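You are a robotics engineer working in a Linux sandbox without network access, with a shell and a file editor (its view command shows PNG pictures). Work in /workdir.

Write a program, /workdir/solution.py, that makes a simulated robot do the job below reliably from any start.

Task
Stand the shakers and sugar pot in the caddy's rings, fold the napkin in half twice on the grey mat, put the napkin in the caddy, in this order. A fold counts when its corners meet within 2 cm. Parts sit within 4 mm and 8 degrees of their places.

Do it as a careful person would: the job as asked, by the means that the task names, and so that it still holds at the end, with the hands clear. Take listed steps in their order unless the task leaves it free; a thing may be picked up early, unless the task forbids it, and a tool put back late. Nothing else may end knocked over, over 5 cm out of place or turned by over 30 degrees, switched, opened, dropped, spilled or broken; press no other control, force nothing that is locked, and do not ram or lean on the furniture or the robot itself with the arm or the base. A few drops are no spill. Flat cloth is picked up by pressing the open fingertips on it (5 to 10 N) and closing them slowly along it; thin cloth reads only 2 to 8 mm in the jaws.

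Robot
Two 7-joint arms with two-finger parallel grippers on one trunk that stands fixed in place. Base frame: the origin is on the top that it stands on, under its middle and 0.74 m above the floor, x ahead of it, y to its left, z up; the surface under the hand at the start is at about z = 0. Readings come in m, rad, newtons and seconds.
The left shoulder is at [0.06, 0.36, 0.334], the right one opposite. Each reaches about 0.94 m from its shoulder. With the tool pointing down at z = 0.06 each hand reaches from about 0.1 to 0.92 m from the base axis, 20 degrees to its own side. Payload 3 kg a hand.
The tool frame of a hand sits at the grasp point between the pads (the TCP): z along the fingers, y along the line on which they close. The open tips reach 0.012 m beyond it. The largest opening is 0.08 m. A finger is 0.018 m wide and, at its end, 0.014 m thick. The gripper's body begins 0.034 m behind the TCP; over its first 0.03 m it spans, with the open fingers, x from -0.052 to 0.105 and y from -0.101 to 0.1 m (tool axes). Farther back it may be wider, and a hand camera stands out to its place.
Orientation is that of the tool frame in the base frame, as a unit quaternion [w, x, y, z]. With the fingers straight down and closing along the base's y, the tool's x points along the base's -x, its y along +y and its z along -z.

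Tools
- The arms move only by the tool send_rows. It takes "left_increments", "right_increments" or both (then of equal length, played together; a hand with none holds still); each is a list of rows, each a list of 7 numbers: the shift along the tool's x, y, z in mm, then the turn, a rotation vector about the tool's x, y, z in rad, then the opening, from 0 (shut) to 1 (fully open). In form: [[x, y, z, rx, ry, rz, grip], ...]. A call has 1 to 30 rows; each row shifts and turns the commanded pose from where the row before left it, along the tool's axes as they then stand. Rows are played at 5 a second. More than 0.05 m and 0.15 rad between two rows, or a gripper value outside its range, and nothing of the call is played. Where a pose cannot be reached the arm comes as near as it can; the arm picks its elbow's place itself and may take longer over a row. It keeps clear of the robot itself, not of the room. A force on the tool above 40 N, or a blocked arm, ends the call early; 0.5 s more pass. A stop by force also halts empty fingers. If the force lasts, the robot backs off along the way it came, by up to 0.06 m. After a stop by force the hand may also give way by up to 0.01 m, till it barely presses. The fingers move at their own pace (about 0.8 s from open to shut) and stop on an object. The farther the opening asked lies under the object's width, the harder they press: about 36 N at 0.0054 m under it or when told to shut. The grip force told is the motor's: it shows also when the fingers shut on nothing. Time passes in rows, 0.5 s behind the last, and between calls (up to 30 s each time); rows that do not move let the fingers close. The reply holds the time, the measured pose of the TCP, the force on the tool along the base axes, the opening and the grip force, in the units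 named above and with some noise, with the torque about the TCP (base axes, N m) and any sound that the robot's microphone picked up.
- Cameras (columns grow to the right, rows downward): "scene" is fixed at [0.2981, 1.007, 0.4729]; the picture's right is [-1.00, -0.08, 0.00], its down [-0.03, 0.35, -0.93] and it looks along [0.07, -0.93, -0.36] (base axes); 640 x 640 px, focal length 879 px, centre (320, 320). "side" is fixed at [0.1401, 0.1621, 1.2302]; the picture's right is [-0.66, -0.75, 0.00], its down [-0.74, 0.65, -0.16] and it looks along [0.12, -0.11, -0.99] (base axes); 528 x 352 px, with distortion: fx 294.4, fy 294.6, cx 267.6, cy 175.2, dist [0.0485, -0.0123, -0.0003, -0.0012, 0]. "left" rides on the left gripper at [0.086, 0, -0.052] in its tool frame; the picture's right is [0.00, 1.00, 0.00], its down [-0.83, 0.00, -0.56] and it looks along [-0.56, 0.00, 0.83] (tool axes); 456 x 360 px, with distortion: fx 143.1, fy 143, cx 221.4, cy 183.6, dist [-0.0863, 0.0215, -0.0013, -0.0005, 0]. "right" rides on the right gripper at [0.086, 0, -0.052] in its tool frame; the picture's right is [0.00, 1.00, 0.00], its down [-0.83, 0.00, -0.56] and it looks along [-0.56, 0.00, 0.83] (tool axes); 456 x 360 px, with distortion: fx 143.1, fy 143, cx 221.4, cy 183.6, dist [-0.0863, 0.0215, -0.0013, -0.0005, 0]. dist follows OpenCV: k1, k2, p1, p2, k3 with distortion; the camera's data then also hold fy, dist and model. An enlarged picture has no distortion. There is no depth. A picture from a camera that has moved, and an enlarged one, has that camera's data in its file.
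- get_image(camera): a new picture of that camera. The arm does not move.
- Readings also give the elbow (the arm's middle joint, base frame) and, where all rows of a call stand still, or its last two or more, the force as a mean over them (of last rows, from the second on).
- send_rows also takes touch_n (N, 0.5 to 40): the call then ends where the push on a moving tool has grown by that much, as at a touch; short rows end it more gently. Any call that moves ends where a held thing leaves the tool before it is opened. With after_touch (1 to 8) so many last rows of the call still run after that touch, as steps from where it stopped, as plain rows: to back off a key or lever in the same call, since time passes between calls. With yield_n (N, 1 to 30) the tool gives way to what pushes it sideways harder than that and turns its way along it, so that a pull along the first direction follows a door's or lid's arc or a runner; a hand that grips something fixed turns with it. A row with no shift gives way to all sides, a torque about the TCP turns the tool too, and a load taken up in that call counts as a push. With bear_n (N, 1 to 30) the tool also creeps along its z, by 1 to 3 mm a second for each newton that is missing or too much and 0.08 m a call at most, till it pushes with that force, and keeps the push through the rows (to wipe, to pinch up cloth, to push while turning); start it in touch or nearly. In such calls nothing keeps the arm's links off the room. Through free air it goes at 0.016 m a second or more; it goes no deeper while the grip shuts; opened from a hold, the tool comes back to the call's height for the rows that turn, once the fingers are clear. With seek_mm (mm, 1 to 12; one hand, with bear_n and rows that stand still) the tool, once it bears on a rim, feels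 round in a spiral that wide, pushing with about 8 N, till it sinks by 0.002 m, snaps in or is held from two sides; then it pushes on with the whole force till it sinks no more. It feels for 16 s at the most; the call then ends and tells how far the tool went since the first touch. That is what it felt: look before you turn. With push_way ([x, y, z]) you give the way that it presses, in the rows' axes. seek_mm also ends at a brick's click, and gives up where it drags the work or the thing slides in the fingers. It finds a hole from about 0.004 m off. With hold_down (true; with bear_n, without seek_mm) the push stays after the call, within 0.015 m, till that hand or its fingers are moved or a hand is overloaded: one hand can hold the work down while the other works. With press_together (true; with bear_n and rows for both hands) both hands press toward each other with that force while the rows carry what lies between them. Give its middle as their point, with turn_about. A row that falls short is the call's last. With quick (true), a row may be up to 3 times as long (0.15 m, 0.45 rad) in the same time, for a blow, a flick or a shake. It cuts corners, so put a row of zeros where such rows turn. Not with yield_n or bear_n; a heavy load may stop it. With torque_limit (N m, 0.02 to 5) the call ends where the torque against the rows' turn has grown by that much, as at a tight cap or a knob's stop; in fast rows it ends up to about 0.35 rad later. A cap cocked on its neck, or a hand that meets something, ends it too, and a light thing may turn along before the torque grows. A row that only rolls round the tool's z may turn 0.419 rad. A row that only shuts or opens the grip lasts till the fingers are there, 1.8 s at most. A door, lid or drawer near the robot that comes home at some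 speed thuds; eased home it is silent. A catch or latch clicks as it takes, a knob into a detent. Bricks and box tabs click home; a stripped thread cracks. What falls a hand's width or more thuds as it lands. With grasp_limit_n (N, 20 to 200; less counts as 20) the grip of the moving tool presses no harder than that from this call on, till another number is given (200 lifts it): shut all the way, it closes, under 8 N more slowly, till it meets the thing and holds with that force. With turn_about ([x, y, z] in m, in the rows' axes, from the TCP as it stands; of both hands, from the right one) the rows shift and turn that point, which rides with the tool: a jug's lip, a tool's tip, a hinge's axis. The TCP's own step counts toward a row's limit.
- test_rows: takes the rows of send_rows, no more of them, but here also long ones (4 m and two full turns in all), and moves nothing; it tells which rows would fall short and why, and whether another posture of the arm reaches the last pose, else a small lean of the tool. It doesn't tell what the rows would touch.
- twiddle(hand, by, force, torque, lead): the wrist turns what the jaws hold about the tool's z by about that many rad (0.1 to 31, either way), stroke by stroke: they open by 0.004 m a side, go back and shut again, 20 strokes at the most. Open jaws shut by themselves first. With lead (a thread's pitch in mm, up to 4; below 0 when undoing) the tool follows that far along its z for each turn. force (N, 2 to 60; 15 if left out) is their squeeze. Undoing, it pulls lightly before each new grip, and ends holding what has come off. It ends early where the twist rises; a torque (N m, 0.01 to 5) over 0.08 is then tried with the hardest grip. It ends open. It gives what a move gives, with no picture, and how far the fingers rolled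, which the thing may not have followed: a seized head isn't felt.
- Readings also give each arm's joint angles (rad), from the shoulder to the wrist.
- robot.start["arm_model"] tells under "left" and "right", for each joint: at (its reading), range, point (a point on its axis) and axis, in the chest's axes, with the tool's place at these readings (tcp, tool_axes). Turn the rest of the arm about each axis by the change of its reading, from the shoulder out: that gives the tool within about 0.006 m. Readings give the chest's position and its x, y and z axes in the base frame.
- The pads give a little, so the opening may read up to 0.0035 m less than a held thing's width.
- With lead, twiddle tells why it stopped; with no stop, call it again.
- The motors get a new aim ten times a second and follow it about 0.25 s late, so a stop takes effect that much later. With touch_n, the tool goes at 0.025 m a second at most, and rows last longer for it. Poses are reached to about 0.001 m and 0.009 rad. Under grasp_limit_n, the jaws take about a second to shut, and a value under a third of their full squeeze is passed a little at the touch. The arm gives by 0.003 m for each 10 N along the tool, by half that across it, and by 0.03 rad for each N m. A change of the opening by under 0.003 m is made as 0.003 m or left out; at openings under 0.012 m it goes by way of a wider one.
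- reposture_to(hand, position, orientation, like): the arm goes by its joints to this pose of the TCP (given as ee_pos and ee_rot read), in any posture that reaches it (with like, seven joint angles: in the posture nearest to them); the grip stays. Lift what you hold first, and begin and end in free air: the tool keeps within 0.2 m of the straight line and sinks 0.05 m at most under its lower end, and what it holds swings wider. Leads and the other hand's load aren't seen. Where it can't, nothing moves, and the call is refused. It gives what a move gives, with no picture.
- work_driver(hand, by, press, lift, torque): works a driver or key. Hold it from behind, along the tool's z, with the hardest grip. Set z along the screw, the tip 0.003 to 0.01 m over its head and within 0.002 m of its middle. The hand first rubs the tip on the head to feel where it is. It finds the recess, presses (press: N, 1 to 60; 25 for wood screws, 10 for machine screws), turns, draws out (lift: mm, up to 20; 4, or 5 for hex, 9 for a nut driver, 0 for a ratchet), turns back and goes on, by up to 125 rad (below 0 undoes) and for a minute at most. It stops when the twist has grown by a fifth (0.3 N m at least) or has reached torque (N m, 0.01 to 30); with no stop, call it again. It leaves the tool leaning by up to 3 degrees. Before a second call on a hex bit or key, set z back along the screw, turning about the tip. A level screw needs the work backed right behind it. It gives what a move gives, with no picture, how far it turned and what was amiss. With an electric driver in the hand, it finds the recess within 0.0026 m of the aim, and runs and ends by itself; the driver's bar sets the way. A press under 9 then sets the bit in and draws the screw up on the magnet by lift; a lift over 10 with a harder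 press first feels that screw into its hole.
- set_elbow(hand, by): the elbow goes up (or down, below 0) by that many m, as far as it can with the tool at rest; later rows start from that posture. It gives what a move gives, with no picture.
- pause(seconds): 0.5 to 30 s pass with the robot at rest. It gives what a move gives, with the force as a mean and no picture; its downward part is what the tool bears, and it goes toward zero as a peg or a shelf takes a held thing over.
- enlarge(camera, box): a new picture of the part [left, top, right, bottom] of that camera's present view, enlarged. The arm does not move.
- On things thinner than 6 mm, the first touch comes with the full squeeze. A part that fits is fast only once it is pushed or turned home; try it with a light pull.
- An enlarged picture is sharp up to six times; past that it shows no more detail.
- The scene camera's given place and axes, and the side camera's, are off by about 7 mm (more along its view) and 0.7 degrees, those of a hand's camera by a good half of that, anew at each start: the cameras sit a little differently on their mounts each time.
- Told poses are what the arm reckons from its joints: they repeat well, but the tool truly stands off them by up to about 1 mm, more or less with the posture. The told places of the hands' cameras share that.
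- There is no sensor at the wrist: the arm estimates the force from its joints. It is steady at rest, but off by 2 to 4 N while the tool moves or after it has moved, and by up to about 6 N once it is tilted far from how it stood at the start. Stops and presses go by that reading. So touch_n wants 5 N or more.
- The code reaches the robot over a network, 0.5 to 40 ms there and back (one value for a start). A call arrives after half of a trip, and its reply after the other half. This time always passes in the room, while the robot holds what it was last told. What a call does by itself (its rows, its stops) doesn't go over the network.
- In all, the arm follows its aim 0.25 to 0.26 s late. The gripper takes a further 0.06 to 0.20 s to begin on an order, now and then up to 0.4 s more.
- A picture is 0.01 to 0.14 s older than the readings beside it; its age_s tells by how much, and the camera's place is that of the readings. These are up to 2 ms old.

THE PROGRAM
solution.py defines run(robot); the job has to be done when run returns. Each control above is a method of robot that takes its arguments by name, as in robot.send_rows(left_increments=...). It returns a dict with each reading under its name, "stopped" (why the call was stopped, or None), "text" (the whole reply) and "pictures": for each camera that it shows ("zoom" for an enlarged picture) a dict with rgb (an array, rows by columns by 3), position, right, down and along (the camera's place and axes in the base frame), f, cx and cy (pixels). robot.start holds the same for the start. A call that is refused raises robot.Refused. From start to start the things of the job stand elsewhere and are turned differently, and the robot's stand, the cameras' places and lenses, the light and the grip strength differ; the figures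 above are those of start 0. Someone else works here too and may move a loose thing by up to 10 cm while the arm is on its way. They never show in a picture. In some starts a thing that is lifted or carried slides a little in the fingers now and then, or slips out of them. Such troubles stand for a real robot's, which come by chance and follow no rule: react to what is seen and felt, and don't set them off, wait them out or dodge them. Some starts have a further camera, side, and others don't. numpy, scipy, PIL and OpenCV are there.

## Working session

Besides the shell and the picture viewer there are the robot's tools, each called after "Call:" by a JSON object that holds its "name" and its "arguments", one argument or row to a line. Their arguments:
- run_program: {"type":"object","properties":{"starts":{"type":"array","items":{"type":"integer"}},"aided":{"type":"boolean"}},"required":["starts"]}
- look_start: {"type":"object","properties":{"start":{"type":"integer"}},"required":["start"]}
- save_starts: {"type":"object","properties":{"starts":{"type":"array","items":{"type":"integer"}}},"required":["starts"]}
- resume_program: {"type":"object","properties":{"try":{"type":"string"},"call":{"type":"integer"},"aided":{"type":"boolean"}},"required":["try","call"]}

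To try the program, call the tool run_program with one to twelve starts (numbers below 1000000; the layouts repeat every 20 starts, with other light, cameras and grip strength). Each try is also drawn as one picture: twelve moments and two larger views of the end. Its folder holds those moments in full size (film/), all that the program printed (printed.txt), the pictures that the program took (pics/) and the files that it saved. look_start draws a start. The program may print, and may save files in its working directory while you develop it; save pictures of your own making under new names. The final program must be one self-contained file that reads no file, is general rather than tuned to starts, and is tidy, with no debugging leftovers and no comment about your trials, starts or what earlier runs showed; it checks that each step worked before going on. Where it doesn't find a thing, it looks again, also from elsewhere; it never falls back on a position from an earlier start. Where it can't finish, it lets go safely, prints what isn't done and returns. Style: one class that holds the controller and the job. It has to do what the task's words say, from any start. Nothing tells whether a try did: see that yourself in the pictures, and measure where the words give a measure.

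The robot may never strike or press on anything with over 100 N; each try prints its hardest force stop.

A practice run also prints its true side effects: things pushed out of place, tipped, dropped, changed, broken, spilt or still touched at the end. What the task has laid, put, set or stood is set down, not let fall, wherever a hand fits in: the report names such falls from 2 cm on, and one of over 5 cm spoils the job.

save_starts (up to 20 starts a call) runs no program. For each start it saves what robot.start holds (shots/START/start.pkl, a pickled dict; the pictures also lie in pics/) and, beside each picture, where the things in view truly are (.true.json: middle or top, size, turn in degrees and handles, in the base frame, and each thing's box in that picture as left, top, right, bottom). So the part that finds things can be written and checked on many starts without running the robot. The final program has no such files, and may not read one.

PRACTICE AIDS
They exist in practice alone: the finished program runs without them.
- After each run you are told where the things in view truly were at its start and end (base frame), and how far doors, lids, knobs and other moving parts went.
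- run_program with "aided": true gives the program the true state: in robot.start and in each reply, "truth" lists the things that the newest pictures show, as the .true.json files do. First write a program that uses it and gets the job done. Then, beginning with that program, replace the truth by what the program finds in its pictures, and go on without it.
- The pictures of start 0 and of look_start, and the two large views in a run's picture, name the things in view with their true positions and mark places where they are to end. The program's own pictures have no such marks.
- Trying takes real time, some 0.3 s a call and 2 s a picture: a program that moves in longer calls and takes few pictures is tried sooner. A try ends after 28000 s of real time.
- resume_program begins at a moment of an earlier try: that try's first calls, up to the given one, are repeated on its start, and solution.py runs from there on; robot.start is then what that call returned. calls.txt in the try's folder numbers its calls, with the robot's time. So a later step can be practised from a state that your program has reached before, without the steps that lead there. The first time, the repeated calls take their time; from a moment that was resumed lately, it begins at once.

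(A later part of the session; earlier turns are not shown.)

View /workdir/v/all_scene.png

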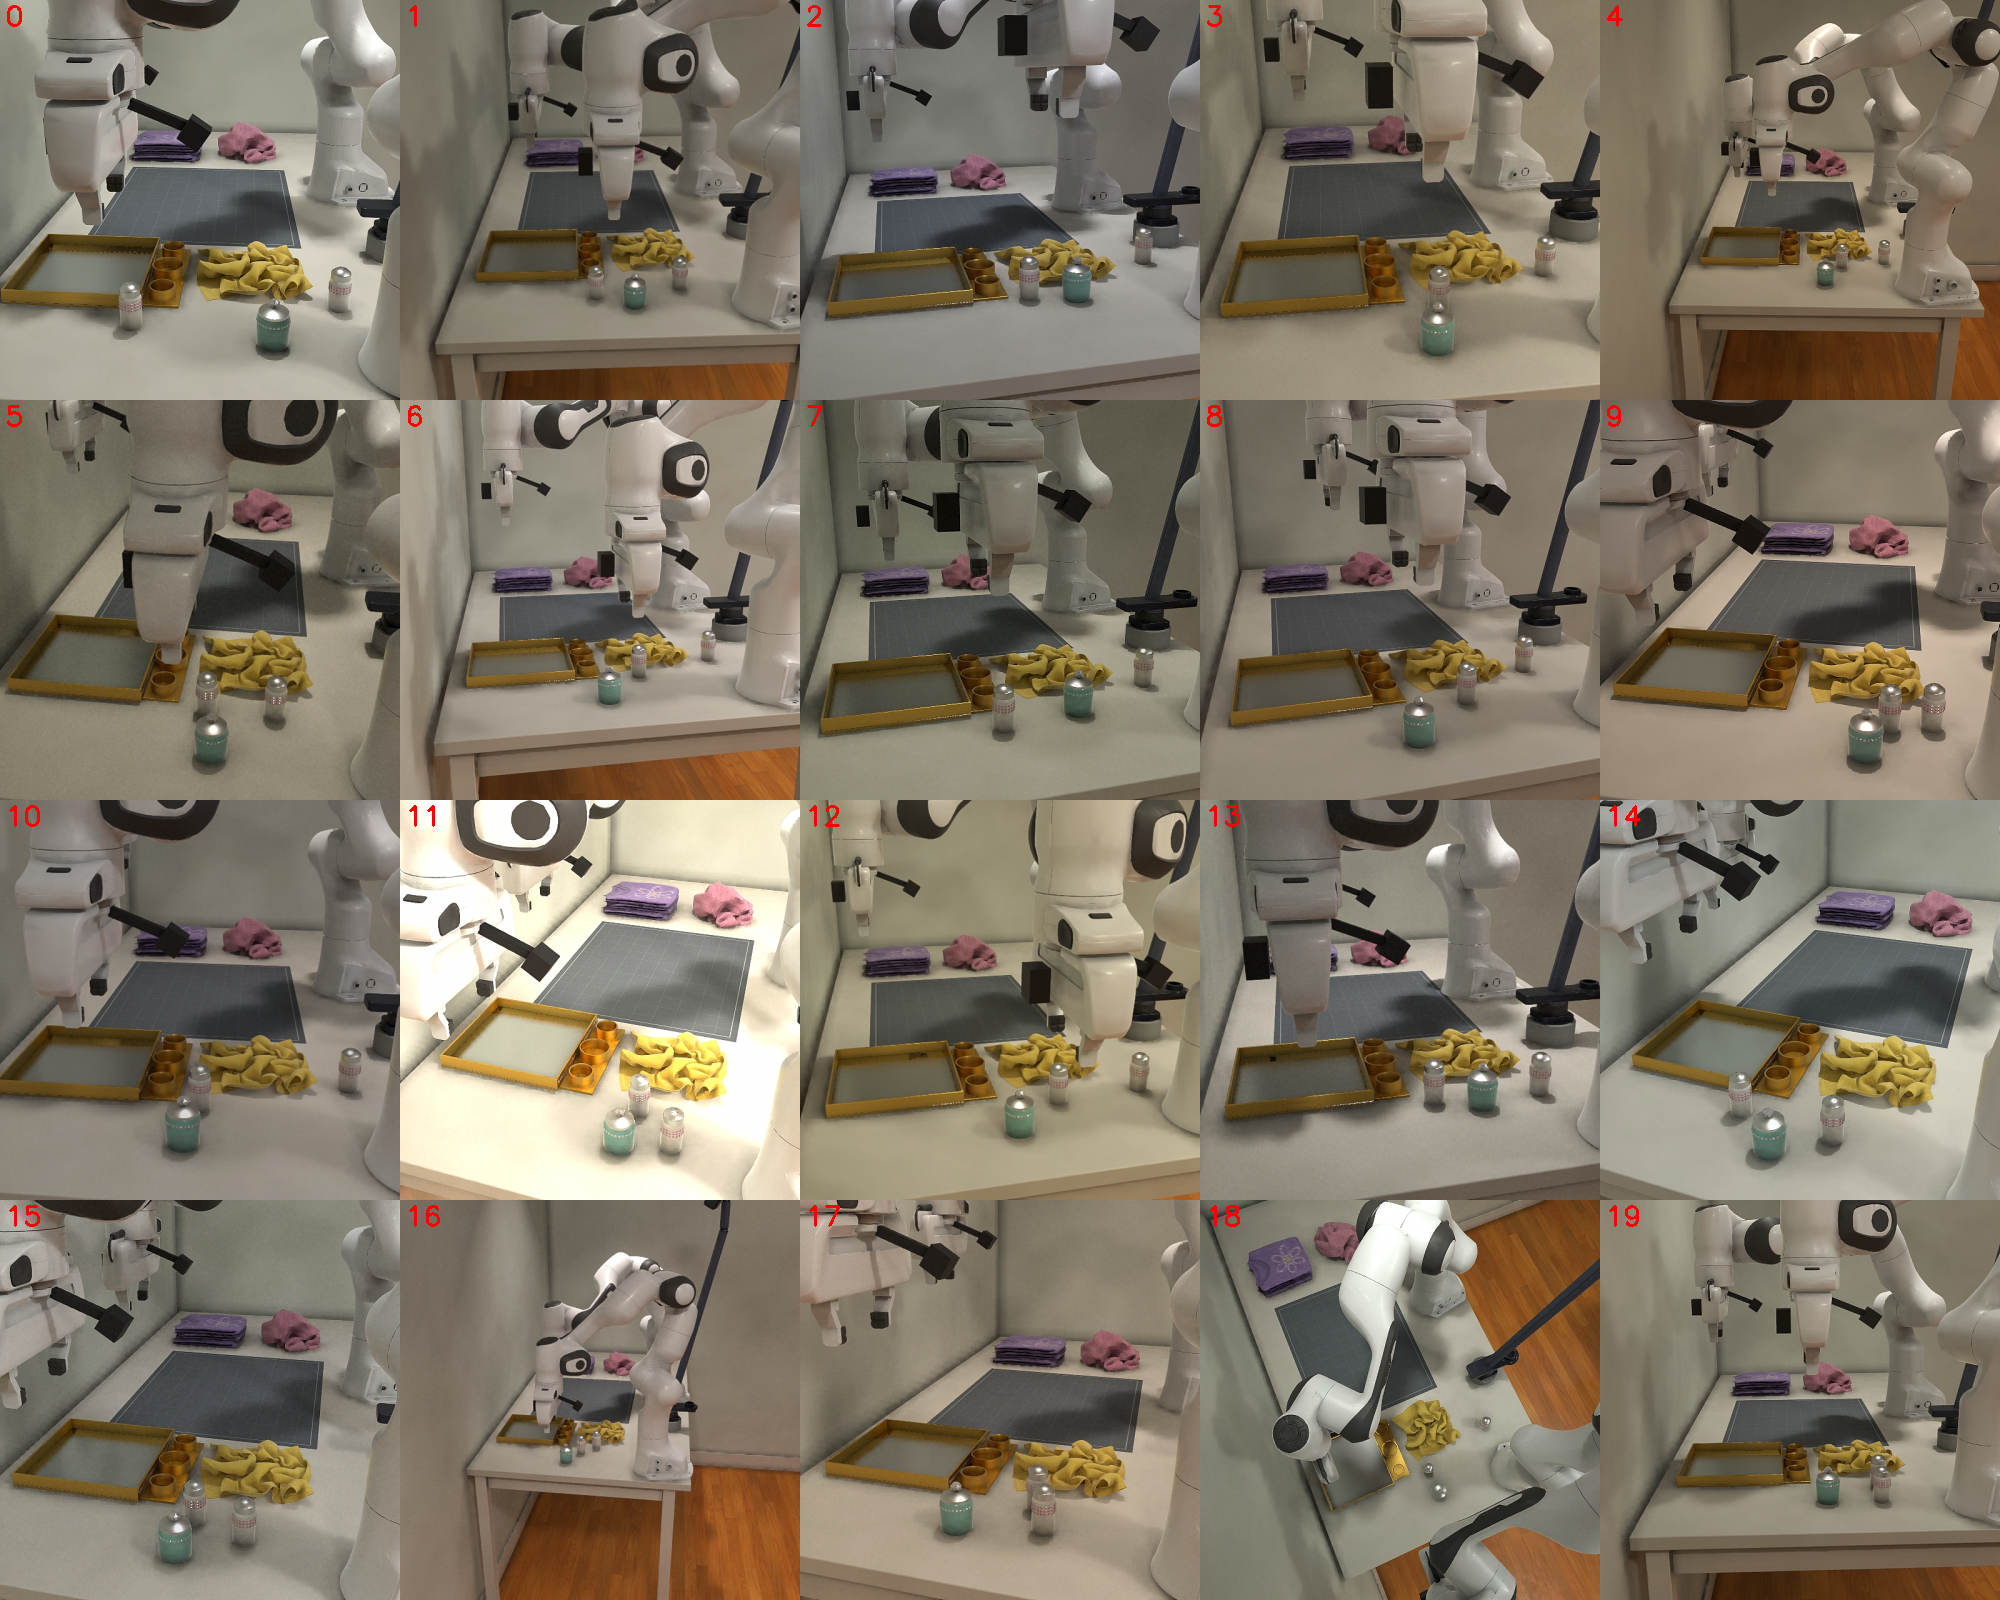

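View /workdir/v/all_side.png

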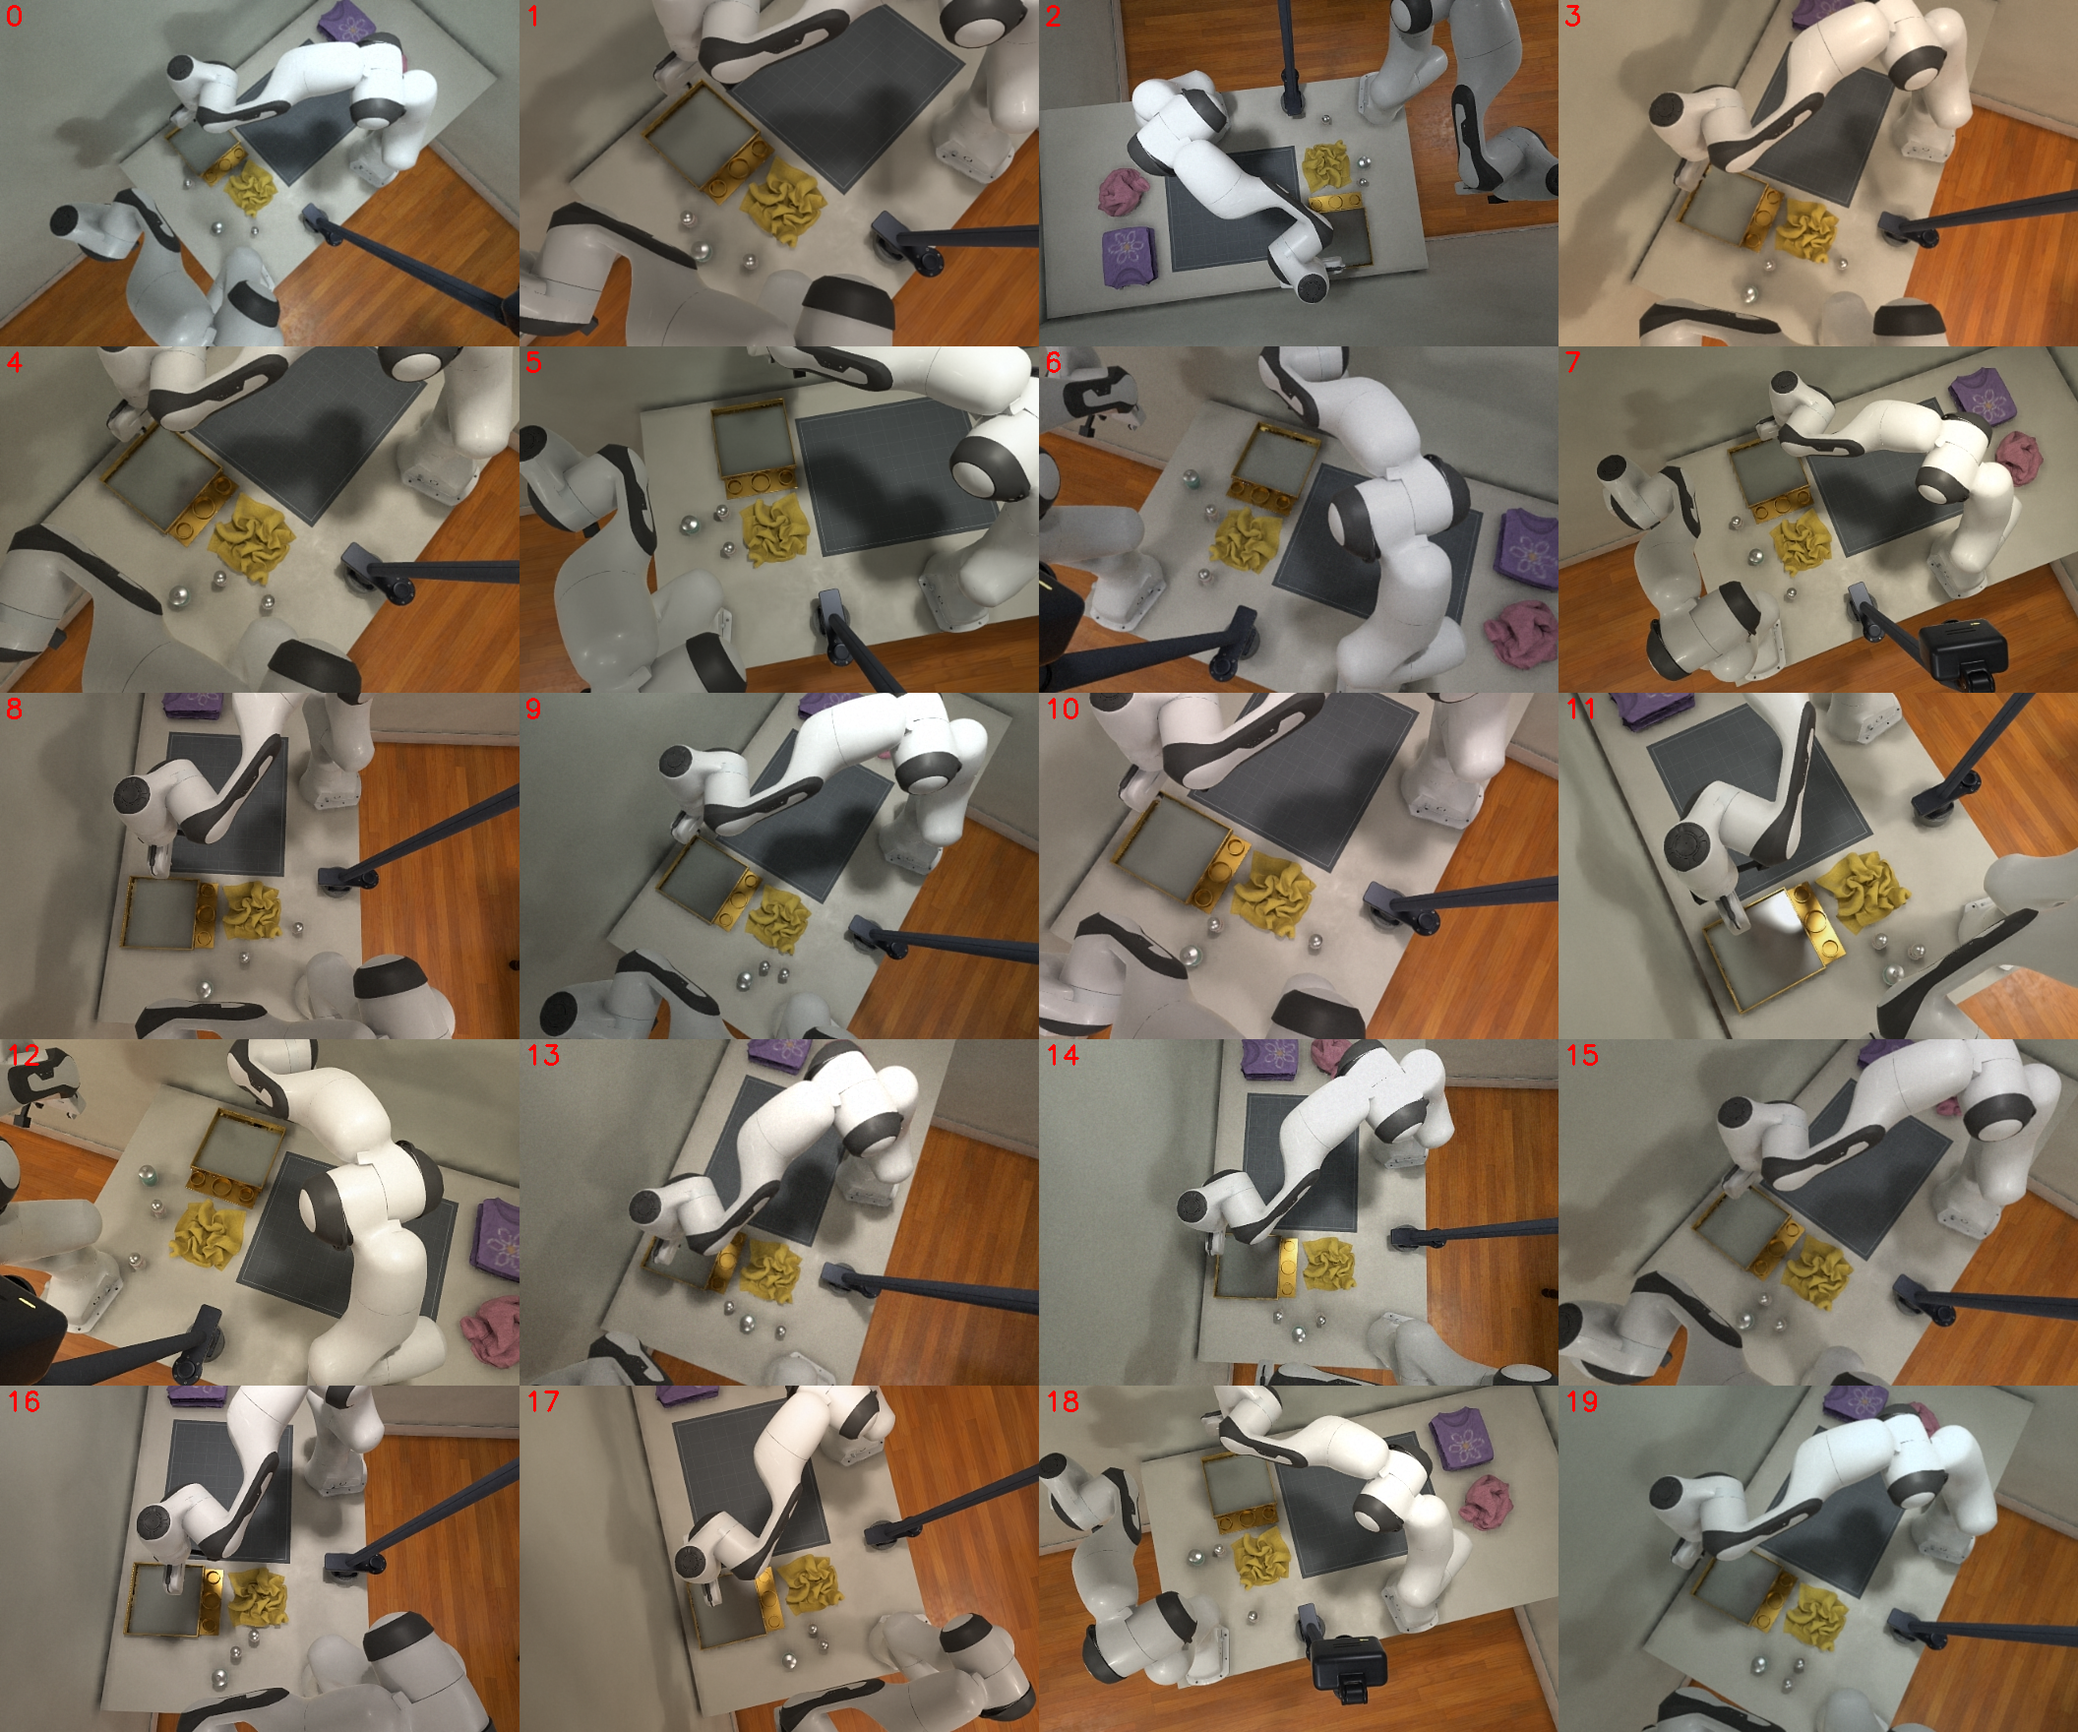

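```bash
cd /workdir; python3 -c "
import pickle,json,glob
for i in range(20):
    s=pickle.load(open(f'shots/{i}/start.pkl','rb'))
    print('==',i,list(s['pictures']), s['left_ee_pos'],s['right_ee_pos'],s['chest position'], s['pictures']['scene']['position'], s['pictures']['scene']['f'], s['pictures']['left']['f'],s['pictures']['left']['rgb'].shape)
    seen=set()
    for f in sorted(glob.glob(f'shots/{i}/pics/*.true.json')):
        for t in json.load(open(f))['things']:
            t.pop('box',None)
            k=json.dumps(t)
            if k not in seen:
                seen.add(k)
                t.pop('corners',None); t.pop('foot_top_z',None); t.pop('tilt',None)
                print('   ',*[f'{b}' for a,b in t.items()])
"
```

```text
== 0 ['scene', 'right', 'left', 'side'] [0.4402, 0.4865, 0.2882] [0.556, 0.0652, 0.2877] [0.0002, -0.0, 0.3339] [0.2981 1.007  0.4729] 879.2 143.1 (360, 456, 3)
    shaker [0.137, 0.21, 0.037] [0.034, 0.033, 0.073] 102.0
    shaker [0.464, 0.287, 0.037] [0.034, 0.033, 0.073] 108.0
    sugar pot [0.249, 0.316, 0.037] [0.048, 0.047, 0.073] 91.0
    napkin [0.276, 0.108, 0.014] 0.043 [[0.219, 0.187, 0.001], [0.19, 0.031, 0.001], [0.351, 0.022, 0.001], [0.353, 0.205, 0.001]] 0.3
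    grey mat [0.4, -0.285, 0.0] [0.54, 0.45] 90.0
    caddy [0.575, 0.125, 0.005] [0.224, 0.224] 90.0
    caddy [0.544, 0.125, 0.013] [0.232, 0.294, 0.026] 90.0
== 1 ['scene', 'right', 'left', 'side'] [0.4052, 0.5468, 0.3206] [0.5631, 0.0668, 0.2951] [-0.0001, 0.0, 0.3343] [0.4608 1.36   0.6401] 879.2 143.1 (360, 456, 3)
    shaker [0.232, 0.28, 0.037] [0.034, 0.033, 0.073] 112.0
    shaker [0.421, 0.312, 0.037] [0.034, 0.033, 0.073] 122.0
    sugar pot [0.34, 0.346, 0.037] [0.048, 0.047, 0.073] 117.0
    napkin [0.276, 0.108, 0.014] 0.043 [[0.219, 0.187, 0.001], [0.19, 0.031, 0.001], [0.351, 0.022, 0.001], [0.353, 0.205, 0.001]] 0.3
    grey mat [0.4, -0.285, 0.0] [0.54, 0.45] 90.0
    caddy [0.575, 0.125, 0.005] [0.224, 0.224] 90.0
    caddy [0.544, 0.125, 0.013] [0.232, 0.294, 0.026] 90.0
== 2 ['scene', 'right', 'left', 'side'] [0.4184, 0.5268, 0.3445] [0.6023, -0.0144, 0.2637] [0.0, 0.0001, 0.3341] [0.581  1.0357 0.3747] 841.1 143.1 (360, 456, 3)
    shaker [0.093, 0.122, 0.037] [0.034, 0.033, 0.073] 121.0
    shaker [0.362, 0.236, 0.037] [0.034, 0.033, 0.073] 91.0
    sugar pot [0.284, 0.255, 0.037] [0.048, 0.047, 0.073] 125.0
    napkin [0.276, 0.108, 0.014] 0.043 [[0.219, 0.187, 0.001], [0.19, 0.031, 0.001], [0.351, 0.022, 0.001], [0.353, 0.205, 0.001]] 0.3
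    grey mat [0.4, -0.285, 0.0] [0.54, 0.45] 90.0
    caddy [0.575, 0.125, 0.005] [0.224, 0.224] 90.0
    caddy [0.544, 0.125, 0.013] [0.232, 0.294, 0.026] 90.0
== 3 ['scene', 'right', 'left', 'side'] [0.424, 0.5206, 0.3444] [0.5545, 0.0692, 0.3308] [-0.0, 0.0002, 0.3343] [0.5098 1.0136 0.4872] 879.2 143.1 (360, 456, 3)
    shaker [0.132, 0.166, 0.037] [0.034, 0.033, 0.073] 78.0
    shaker [0.346, 0.255, 0.037] [0.034, 0.033, 0.073] 122.0
    sugar pot [0.369, 0.358, 0.037] [0.048, 0.047, 0.073] 122.0
    napkin [0.276, 0.108, 0.014] 0.043 [[0.219, 0.187, 0.001], [0.19, 0.031, 0.001], [0.351, 0.022, 0.001], [0.353, 0.205, 0.001]] 0.3
    grey mat [0.4, -0.285, 0.0] [0.54, 0.45] 90.0
    caddy [0.575, 0.125, 0.005] [0.224, 0.224] 90.0
    caddy [0.544, 0.125, 0.013] [0.232, 0.294, 0.026] 90.0
== 4 ['scene', 'right', 'left', 'side'] [0.4576, 0.4904, 0.3452] [0.5891, 0.0584, 0.2465] [0.0, -0.0, 0.3341] [0.384  1.7042 0.7549] 879.2 143.1 (360, 456, 3)
    shaker [0.144, 0.21, 0.037] [0.034, 0.033, 0.073] 123.0
    shaker [0.272, 0.238, 0.037] [0.034, 0.033, 0.073] 83.0
    sugar pot [0.324, 0.335, 0.037] [0.048, 0.047, 0.073] 128.0
    napkin [0.276, 0.108, 0.014] 0.043 [[0.219, 0.187, 0.001], [0.19, 0.031, 0.001], [0.351, 0.022, 0.001], [0.353, 0.205, 0.001]] 0.3
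    grey mat [0.4, -0.285, 0.0] [0.54, 0.45] 90.0
    caddy [0.575, 0.125, 0.005] [0.224, 0.224] 90.0
    caddy [0.544, 0.125, 0.013] [0.232, 0.294, 0.026] 90.0
== 5 ['scene', 'right', 'left', 'side'] [0.3525, 0.4816, 0.2948] [0.6077, 0.0036, 0.3441] [0.0001, -0.0001, 0.3342] [0.2737 0.9596 0.5679] 879.2 143.1 (360, 456, 3)
    shaker [0.239, 0.242, 0.037] [0.034, 0.033, 0.073] 112.0
    shaker [0.349, 0.246, 0.037] [0.034, 0.033, 0.073] 105.0
    sugar pot [0.331, 0.344, 0.037] [0.048, 0.047, 0.073] 70.0
    napkin [0.276, 0.108, 0.014] 0.043 [[0.219, 0.187, 0.001], [0.19, 0.031, 0.001], [0.351, 0.022, 0.001], [0.353, 0.205, 0.001]] 0.3
    grey mat [0.4, -0.285, 0.0] [0.54, 0.45] 90.0
    caddy [0.575, 0.125, 0.005] [0.224, 0.224] 90.0
    caddy [0.544, 0.125, 0.013] [0.232, 0.294, 0.026] 90.0
== 6 ['scene', 'right', 'left', 'side'] [0.3991, 0.5144, 0.2495] [0.594, 0.0282, 0.3383] [0.0001, 0.0001, 0.334] [0.5967 1.3632 0.4739] 879.2 143.1 (360, 456, 3)
    shaker [0.125, 0.162, 0.037] [0.034, 0.033, 0.073] 93.0
    shaker [0.314, 0.233, 0.037] [0.034, 0.033, 0.073] 103.0
    sugar pot [0.402, 0.348, 0.037] [0.048, 0.047, 0.073] 111.0
    napkin [0.276, 0.108, 0.014] 0.043 [[0.219, 0.187, 0.001], [0.19, 0.031, 0.001], [0.351, 0.022, 0.001], [0.353, 0.205, 0.001]] 0.3
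    grey mat [0.4, -0.285, 0.0] [0.54, 0.45] 90.0
    caddy [0.575, 0.125, 0.005] [0.224, 0.224] 90.0
    caddy [0.544, 0.125, 0.013] [0.232, 0.294, 0.026] 90.0
== 7 ['scene', 'right', 'left', 'side'] [0.4804, 0.4698, 0.2871] [0.5705, 0.0232, 0.2475] [-0.0, -0.0, 0.3341] [0.5953 0.9694 0.3939] 785.2 143.1 (360, 456, 3)
    shaker [0.125, 0.198, 0.037] [0.034, 0.033, 0.073] 65.0
    shaker [0.417, 0.291, 0.037] [0.034, 0.033, 0.073] 123.0
    sugar pot [0.284, 0.267, 0.037] [0.048, 0.047, 0.073] 100.0
    napkin [0.276, 0.108, 0.014] 0.043 [[0.219, 0.187, 0.001], [0.19, 0.031, 0.001], [0.351, 0.022, 0.001], [0.353, 0.205, 0.001]] 0.3
    grey mat [0.4, -0.285, 0.0] [0.54, 0.45] 90.0
    caddy [0.575, 0.125, 0.005] [0.224, 0.224] 90.0
    caddy [0.544, 0.125, 0.013] [0.232, 0.294, 0.026] 90.0
== 8 ['scene', 'right', 'left', 'side'] [0.4626, 0.487, 0.3032] [0.4849, -0.014, 0.3344] [-0.0001, -0.0001, 0.334] [0.6043 0.9807 0.4021] 775.6 143.1 (360, 456, 3)
    shaker [0.129, 0.158, 0.037] [0.034, 0.033, 0.073] 82.0
    shaker [0.294, 0.255, 0.037] [0.034, 0.033, 0.073] 126.0
    sugar pot [0.411, 0.356, 0.037] [0.048, 0.047, 0.073] 107.0
    napkin [0.276, 0.108, 0.014] 0.043 [[0.219, 0.187, 0.001], [0.19, 0.031, 0.001], [0.351, 0.022, 0.001], [0.353, 0.205, 0.001]] 0.3
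    grey mat [0.4, -0.285, 0.0] [0.54, 0.45] 90.0
    caddy [0.575, 0.125, 0.005] [0.224, 0.224] 90.0
    caddy [0.544, 0.125, 0.013] [0.232, 0.294, 0.026] 90.0
== 9 ['scene', 'right', 'left', 'side'] [0.4701, 0.48, 0.2907] [0.5693, 0.003, 0.3179] [0.0001, -0.0, 0.3341] [0.2422 0.9837 0.4908] 879.2 143.1 (360, 456, 3)
    shaker [0.17, 0.244, 0.037] [0.034, 0.033, 0.073] 77.0
    shaker [0.234, 0.257, 0.037] [0.034, 0.033, 0.073] 87.0
    sugar pot [0.266, 0.326, 0.037] [0.048, 0.047, 0.073] 115.0
    napkin [0.276, 0.108, 0.014] 0.043 [[0.219, 0.187, 0.001], [0.19, 0.031, 0.001], [0.351, 0.022, 0.001], [0.353, 0.205, 0.001]] 0.3
    grey mat [0.4, -0.285, 0.0] [0.54, 0.45] 90.0
    caddy [0.575, 0.125, 0.005] [0.224, 0.224] 90.0
    caddy [0.544, 0.125, 0.013] [0.232, 0.294, 0.026] 90.0
== 10 ['scene', 'right', 'left', 'side'] [0.4661, 0.4526, 0.2517] [0.5272, 0.0376, 0.3439] [-0.0001, 0.0001, 0.334] [0.2973 0.9862 0.4486] 879.2 143.1 (360, 456, 3)
    shaker [0.123, 0.161, 0.037] [0.034, 0.033, 0.073] 78.0
    shaker [0.363, 0.246, 0.037] [0.034, 0.033, 0.073] 99.0
    sugar pot [0.377, 0.341, 0.037] [0.048, 0.047, 0.073] 104.0
    napkin [0.276, 0.108, 0.014] 0.043 [[0.219, 0.187, 0.001], [0.19, 0.031, 0.001], [0.351, 0.022, 0.001], [0.353, 0.205, 0.001]] 0.3
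    grey mat [0.4, -0.285, 0.0] [0.54, 0.45] 90.0
    caddy [0.575, 0.125, 0.005] [0.224, 0.224] 90.0
    caddy [0.544, 0.125, 0.013] [0.232, 0.294, 0.026] 90.0
== 11 ['scene', 'right', 'left', 'side'] [0.4606, 0.4893, 0.3136] [0.578, 0.0286, 0.2729] [0.0002, -0.0, 0.3341] [0.1578 0.9373 0.6088] 879.2 143.1 (360, 456, 3)
    shaker [0.244, 0.311, 0.037] [0.034, 0.033, 0.073] 69.0
    shaker [0.311, 0.247, 0.037] [0.034, 0.033, 0.073] 105.0
    sugar pot [0.321, 0.332, 0.037] [0.048, 0.047, 0.073] 118.0
    napkin [0.276, 0.108, 0.014] 0.043 [[0.219, 0.187, 0.001], [0.19, 0.031, 0.001], [0.351, 0.022, 0.001], [0.353, 0.205, 0.001]] 0.3
    grey mat [0.4, -0.285, 0.0] [0.54, 0.45] 90.0
    caddy [0.575, 0.125, 0.005] [0.224, 0.224] 90.0
    caddy [0.544, 0.125, 0.013] [0.232, 0.294, 0.026] 90.0
== 12 ['scene', 'right', 'left', 'side'] [0.3877, 0.5486, 0.2514] [0.6135, 0.0303, 0.2872] [0.0, 0.0001, 0.334] [0.5835 1.0288 0.4628] 825.5 143.1 (360, 456, 3)
    shaker [0.131, 0.253, 0.037] [0.034, 0.033, 0.073] 100.0
    shaker [0.294, 0.264, 0.037] [0.034, 0.033, 0.073] 99.0
    sugar pot [0.385, 0.342, 0.037] [0.048, 0.047, 0.073] 108.0
    napkin [0.276, 0.108, 0.014] 0.043 [[0.219, 0.187, 0.001], [0.19, 0.031, 0.001], [0.351, 0.022, 0.001], [0.353, 0.205, 0.001]] 0.3
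    grey mat [0.4, -0.285, 0.0] [0.54, 0.45] 90.0
    caddy [0.575, 0.125, 0.005] [0.224, 0.224] 90.0
    caddy [0.544, 0.125, 0.013] [0.232, 0.294, 0.026] 90.0
== 13 ['scene', 'right', 'left', 'side'] [0.5134, 0.4326, 0.2475] [0.4834, 0.0422, 0.2501] [0.0, -0.0002, 0.334] [0.5171 0.9263 0.421 ] 834.8 143.1 (360, 456, 3)
    shaker [0.132, 0.218, 0.037] [0.034, 0.033, 0.073] 95.0
    shaker [0.311, 0.205, 0.037] [0.034, 0.033, 0.073] 75.0
    sugar pot [0.24, 0.234, 0.037] [0.048, 0.047, 0.073] 127.0
    napkin [0.226, 0.058, 0.014] 0.043 [[0.169, 0.137, 0.001], [0.14, -0.019, 0.001], [0.301, -0.028, 0.001], [0.303, 0.155, 0.001]] 0.3
    grey mat [0.35, -0.335, 0.0] [0.54, 0.45] 90.0
    caddy [0.525, 0.075, 0.005] [0.224, 0.224] 90.0
    caddy [0.494, 0.075, 0.013] [0.232, 0.294, 0.026] 90.0
== 14 ['scene', 'right', 'left', 'side'] [0.4544, 0.4321, 0.3447] [0.6206, -0.0138, 0.2515] [0.0001, 0.0002, 0.334] [0.1148 0.9001 0.5506] 879.2 143.1 (360, 456, 3)
    shaker [0.303, 0.297, 0.037] [0.034, 0.033, 0.073] 129.0
    shaker [0.454, 0.289, 0.037] [0.034, 0.033, 0.073] 73.0
    sugar pot [0.379, 0.351, 0.037] [0.048, 0.047, 0.073] 103.0
    napkin [0.276, 0.108, 0.014] 0.043 [[0.219, 0.187, 0.001], [0.19, 0.031, 0.001], [0.351, 0.022, 0.001], [0.353, 0.205, 0.001]] 0.3
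    grey mat [0.4, -0.285, 0.0] [0.54, 0.45] 90.0
    caddy [0.575, 0.125, 0.005] [0.224, 0.224] 90.0
    caddy [0.544, 0.125, 0.013] [0.232, 0.294, 0.026] 90.0
== 15 ['scene', 'right', 'left', 'side'] [0.4765, 0.4736, 0.309] [0.5255, 0.0282, 0.2923] [-0.0001, -0.0002, 0.3341] [0.1818 0.9616 0.5183] 870.6 143.1 (360, 456, 3)
    shaker [0.272, 0.299, 0.037] [0.034, 0.033, 0.073] 95.0
    shaker [0.355, 0.269, 0.037] [0.034, 0.033, 0.073] 105.0
    sugar pot [0.363, 0.353, 0.037] [0.048, 0.047, 0.073] 104.0
    napkin [0.276, 0.108, 0.014] 0.043 [[0.219, 0.187, 0.001], [0.19, 0.031, 0.001], [0.351, 0.022, 0.001], [0.353, 0.205, 0.001]] 0.3
    grey mat [0.4, -0.285, 0.0] [0.54, 0.45] 90.0
    caddy [0.575, 0.125, 0.005] [0.224, 0.224] 90.0
    caddy [0.544, 0.125, 0.013] [0.232, 0.294, 0.026] 90.0
== 16 ['scene', 'right', 'left', 'side'] [0.3929, 0.5448, 0.2455] [0.4812, 0.0587, 0.2535] [-0.0001, -0.0001, 0.3339] [0.0152 2.1715 1.0027] 879.2 143.1 (360, 456, 3)
    shaker [0.283, 0.231, 0.037] [0.034, 0.033, 0.073] 97.0
    shaker [0.336, 0.282, 0.037] [0.034, 0.033, 0.073] 86.0
    sugar pot [0.38, 0.358, 0.037] [0.048, 0.047, 0.073] 58.0
    napkin [0.276, 0.108, 0.014] 0.043 [[0.219, 0.187, 0.001], [0.19, 0.031, 0.001], [0.351, 0.022, 0.001], [0.353, 0.205, 0.001]] 0.3
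    grey mat [0.4, -0.285, 0.0] [0.54, 0.45] 90.0
    caddy [0.575, 0.125, 0.005] [0.224, 0.224] 90.0
    caddy [0.544, 0.125, 0.013] [0.232, 0.294, 0.026] 90.0
== 17 ['scene', 'right', 'left', 'side'] [0.4506, 0.4977, 0.3261] [0.5573, 0.0043, 0.3303] [-0.0001, 0.0, 0.3339] [0.1513 1.0059 0.431 ] 879.2 143.1 (360, 456, 3)
    shaker [0.285, 0.312, 0.037] [0.034, 0.033, 0.073] 127.0
    shaker [0.307, 0.252, 0.037] [0.034, 0.033, 0.073] 102.0
    sugar pot [0.408, 0.34, 0.037] [0.048, 0.047, 0.073] 72.0
    napkin [0.276, 0.108, 0.014] 0.043 [[0.219, 0.187, 0.001], [0.19, 0.031, 0.001], [0.351, 0.022, 0.001], [0.353, 0.205, 0.001]] 0.3
    grey mat [0.4, -0.285, 0.0] [0.54, 0.45] 90.0
    caddy [0.575, 0.125, 0.005] [0.224, 0.224] 90.0
    caddy [0.544, 0.125, 0.013] [0.232, 0.294, 0.026] 90.0
== 18 ['scene', 'right', 'left', 'side'] [0.4494, 0.4995, 0.319] [0.5903, 0.0673, 0.3227] [-0.0002, 0.0001, 0.3339] [0.4415 0.2129 1.239 ] 550.6 143.1 (360, 456, 3)
    shaker [0.084, 0.174, 0.037] [0.034, 0.033, 0.073] 84.0
    shaker [0.333, 0.239, 0.037] [0.034, 0.033, 0.073] 96.0
    sugar pot [0.33, 0.323, 0.037] [0.048, 0.047, 0.073] 101.0
    napkin [0.276, 0.108, 0.014] 0.043 [[0.219, 0.187, 0.001], [0.19, 0.031, 0.001], [0.351, 0.022, 0.001], [0.353, 0.205, 0.001]] 0.3
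    grey mat [0.4, -0.285, 0.0] [0.54, 0.45] 90.0
    caddy [0.575, 0.125, 0.005] [0.224, 0.224] 90.0
    caddy [0.544, 0.125, 0.013] [0.232, 0.294, 0.026] 90.0
== 19 ['scene', 'right', 'left', 'side'] [0.4108, 0.524, 0.3257] [0.6082, 0.0853, 0.3161] [-0.0001, -0.0002, 0.3341] [0.4509 1.3833 0.4789] 879.2 143.1 (360, 456, 3)
    shaker [0.257, 0.33, 0.037] [0.034, 0.033, 0.073] 62.0
    shaker [0.253, 0.26, 0.037] [0.034, 0.033, 0.073] 97.0
    sugar pot [0.366, 0.325, 0.037] [0.048, 0.047, 0.073] 73.0
    napkin [0.276, 0.108, 0.014] 0.043 [[0.219, 0.187, 0.001], [0.19, 0.031, 0.001], [0.351, 0.022, 0.001], [0.353, 0.205, 0.001]] 0.3
    grey mat [0.4, -0.285, 0.0] [0.54, 0.45] 90.0
    caddy [0.575, 0.125, 0.005] [0.224, 0.224] 90.0
    caddy [0.544, 0.125, 0.013] [0.232, 0.294, 0.026] 90.0
```

```bash
cd /workdir; cat > solution.py <<'EOF'
import numpy as np, time, pickle, cv2
from scipy.spatial.transform import Rotation as Rot

def q2R(q): return Rot.from_quat([q[1],q[2],q[3],q[0]])
def down(yaw=0.0, pitch=0.0):
    return Rot.from_euler('z',yaw)*Rot.from_euler('y',pitch)*Rot.from_matrix(np.diag([-1.,1,-1]))

class C:
    def __init__(s,robot):
        s.r=robot; s.last=robot.start
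        s.p={h:np.array(s.last[h+'_ee_pos']) for h in('left','right')}
        s.R={h:q2R(s.last[h+'_ee_rot']) for h in('left','right')}
        s.g={'left':1.,'right':1.}
    def move(s,h,p,R=None,step=0.03,**kw):
        R=R or s.R[h]; p=np.array(p,float)
        rv=(s.R[h].inv()*R).as_rotvec()
        n=int(max(1,np.ceil(np.linalg.norm(p-s.p[h])/step),np.ceil(np.linalg.norm(rv)/0.14)))
        rows=[];Rc=s.R[h]
        for i in range(n):
            rows.append(list(Rc.inv().apply((p-s.p[h])/n)*1000)+list(rv/n)+[s.g[h]])
            Rc=Rc*Rot.from_rotvec(rv/n)
        t=time.time()
        s.last=s.r.send_rows(**{h+'_increments':[[float(x) for x in r] for r in rows]},**kw)
        print('move',h,p,n,'real',round(time.time()-t,2),s.last['t'],s.last[h+'_ee_pos'],s.last['stopped'],list(s.last.get('pictures',{})))
        s.p[h]=p;s.R[h]=R
    def pic(s,name,cam,box=None):
        t=time.time()
        r=s.r.get_image(camera=cam) if box is None else s.r.enlarge(camera=cam,box=box)
        print(name,'real',round(time.time()-t,2),r.get('t'),list(r.keys()))
        for k,p in r['pictures'].items():
            print(k,{a:(b.shape if a=='rgb' else b) for a,b in p.items()})
            pickle.dump(dict(p),open(name+'.pkl','wb'))
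        return r

def run(robot):
    c=C(robot)
    print(dir(robot))
    c.move('right',[0.45,-0.3,0.3],down())
    print(c.last['text']); print(c.last.get('truth'))
    c.move('left',[0.33,0.15,0.25],down(0,0.3))
    r=c.pic('a','left'); print(r['text']); print(r.get('truth'))
    r=c.pic('b','left',[130,40,330,240]); print(r['text']); print(r.get('truth'))
    c.pic('c','left',[0,0,456,360])
    c.pic('d','left',[190,80,266,140])
    c.move('left',[0.47,0.125,0.2],down(0,0.3))
    c.pic('e','left',[100,20,350,270])
    c.move('left',[0.35,0.3,0.2],down(0,0.3))
    c.pic('f','left',[100,20,350,270])
    c.pic('g','right')
    c.pic('h','scene',[300,380,520,600])
    r=robot.pause(seconds=1); print(r['text'], r.get('truth'))
EOF
```

```text
(no output)
```

Call:
{"name": "run_program", "arguments": {
  "starts": [0],
  "aided": true
}}

```text
start 0: the program ran to its end; ended at 12 s after 13 calls; force stops 0; side effects: none; picture: runs/002_start0/film.png
truly, at the start (base frame, m): shaker middle [0.137, 0.21, 0.037], turned 102.0 degrees; shaker middle [0.464, 0.287, 0.037], turned 108.0 degrees; sugar pot middle [0.249, 0.316, 0.037], turned 91.0 degrees; napkin middle [0.276, 0.108, 0.014], its own corners [[0.219, 0.187, 0.001], [0.19, 0.031, 0.001], [0.351, 0.022, 0.001], [0.353, 0.205, 0.001]], 30% lying open; grey mat top [0.4, -0.285, 0.0], turned 90.0 degrees; caddy top [0.575, 0.125, 0.005], turned 90.0 degrees; caddy middle [0.544, 0.125, 0.013], turned 90.0 degrees
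truly, at the end (base frame, m): shaker middle [0.137, 0.21, 0.037], turned 102.0 degrees; shaker middle [0.464, 0.287, 0.037], turned 108.0 degrees; sugar pot middle [0.249, 0.316, 0.037], turned 91.0 degrees; napkin middle [0.276, 0.108, 0.014], its own corners [[0.219, 0.187, 0.001], [0.19, 0.031, 0.001], [0.351, 0.022, 0.001], [0.353, 0.205, 0.001]], 30% lying open; grey mat top [0.4, -0.285, 0.0], turned 90.0 degrees; caddy top [0.575, 0.125, 0.005], turned 90.0 degrees; caddy middle [0.544, 0.125, 0.013], turned 90.0 degrees
637, -0.2998,  0.3514]), 'right': array([-2.5e-03,  1.0e+00, -4.0e-04]), 'down': array([0.8268, 0.0022, 0.5626]), 'along': array([ 0.5626,  0.0011, -0.8268]), 'f': 143.1, 'cx': 221.4, 'cy': 183.6, 'fy': 143.0, 'dist': array([-0.0863,  0.0215, -0.0013, -0.0005,  0.    ]), 'model': 'radial', 'age_s': 0.048, 'rgb': (360, 456, 3)}
h real 0.71 None ['stopped', 'text', '2.91 times; it has an f, cx and cy of its own', 'truth', 'pictures']
zoom {'position': array([0.2981, 1.007 , 0.4729]), 'right': array([-0.9971, -0.0756,  0.    ]), 'down': array([-0.0269,  0.3548, -0.9345]), 'along': array([ 0.0707, -0.9319, -0.3558]), 'f': 2557.7, 'cx': 58.2, 'cy': -174.5, 'age_s': 0.062, 'rgb': (640, 640, 3)}
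t: 11.6
left_ee_pos: [0.3507, 0.2994, 0.1995]
left_ee_rot: [-0.148, 0.001, 0.989, -0.001]
left_ft_force: [0.0, -2.3, 0.8]
left_mean force: [0.05, -2.34, 0.79]
left_moment: [0.47, -0.09, 0.06]
left_grip_width: 0.08
left_gripper_force: 0.1
left_joint angles: [-0.14, -0.405, 0.339, 2.805, 0.208, 1.028, 0.017]
left_elbow: [0.0108, 0.3249, 0.6549]
right_ee_pos: [0.4496, -0.3, 0.2993]
right_ee_rot: [0.0, -0.001, 1.0, 0.0]
right_ft_force: [-0.1, 1.8, 2.5]
right_mean force: [-0.08, 1.77, 2.4]
right_moment: [-0.14, -0.1, -0.18]
right_grip_width: 0.08
right_gripper_force: 0.1
right_joint angles: [0.33, -0.438, -0.173, 2.604, -0.087, 0.972, 0.222]
right_elbow: [0.0072, -0.393, 0.6551]
chest position: [0.0002, -0.0, 0.3339]
chest axes: [[1.0, 0.0, 0.0], [0.0, 1.0, 0.0], [0.0, 0.0, 1.0]] [{'name': 'shaker', 'centre': [0.137, 0.21, 0.037], 'size': [0.034, 0.033, 0.073], 'yaw': 102.0, 'tilt': 0, 'foot_top_z': [0.0, 0.073]}, {'name': 'shaker', 'centre': [0.464, 0.287, 0.037], 'size': [0.034, 0.033, 0.073], 'yaw': 108.0, 'tilt': 0, 'foot_top_z': [0.0, 0.073]}, {'name': 'sugar pot', 'centre': [0.249, 0.316, 0.037], 'size': [0.048, 0.047, 0.073], 'yaw': 91.0, 'tilt': 0, 'foot_top_z': [0.0, 0.073]}, {'name': 'napkin', 'centre': [0.276, 0.108, 0.014], 'corners': [[0.175, 0.177, 0.02], [0.19, 0.031, 0.001], [0.382, 0.031, 0.013], [0.353, 0.205, 0.001]], 'top_z': 0.043, 'own_corners': [[0.219, 0.187, 0.001], [0.19, 0.031, 0.001], [0.351, 0.022, 0.001], [0.353, 0.205, 0.001]], 'lies_open': 0.3}, {'name': 'grey mat', 'top': [0.4, -0.285, 0.0], 'size': [0.54, 0.45], 'yaw': 90.0}, {'name': 'caddy', 'top': [0.575, 0.125, 0.005], 'size': [0.224, 0.224], 'yaw': 90.0}, {'name': 'caddy', 'centre': [0.544, 0.125, 0.013], 'size': [0.232, 0.294, 0.026], 'yaw': 90.0, 'tilt': 0, 'foot_top_z': [0.0, 0.026]}]
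```

```bash
cd /workdir; ls; ls -R tries* 2>/dev/null | head -60
```

```text
pics
runs
shots
solution.py
start0
v
```

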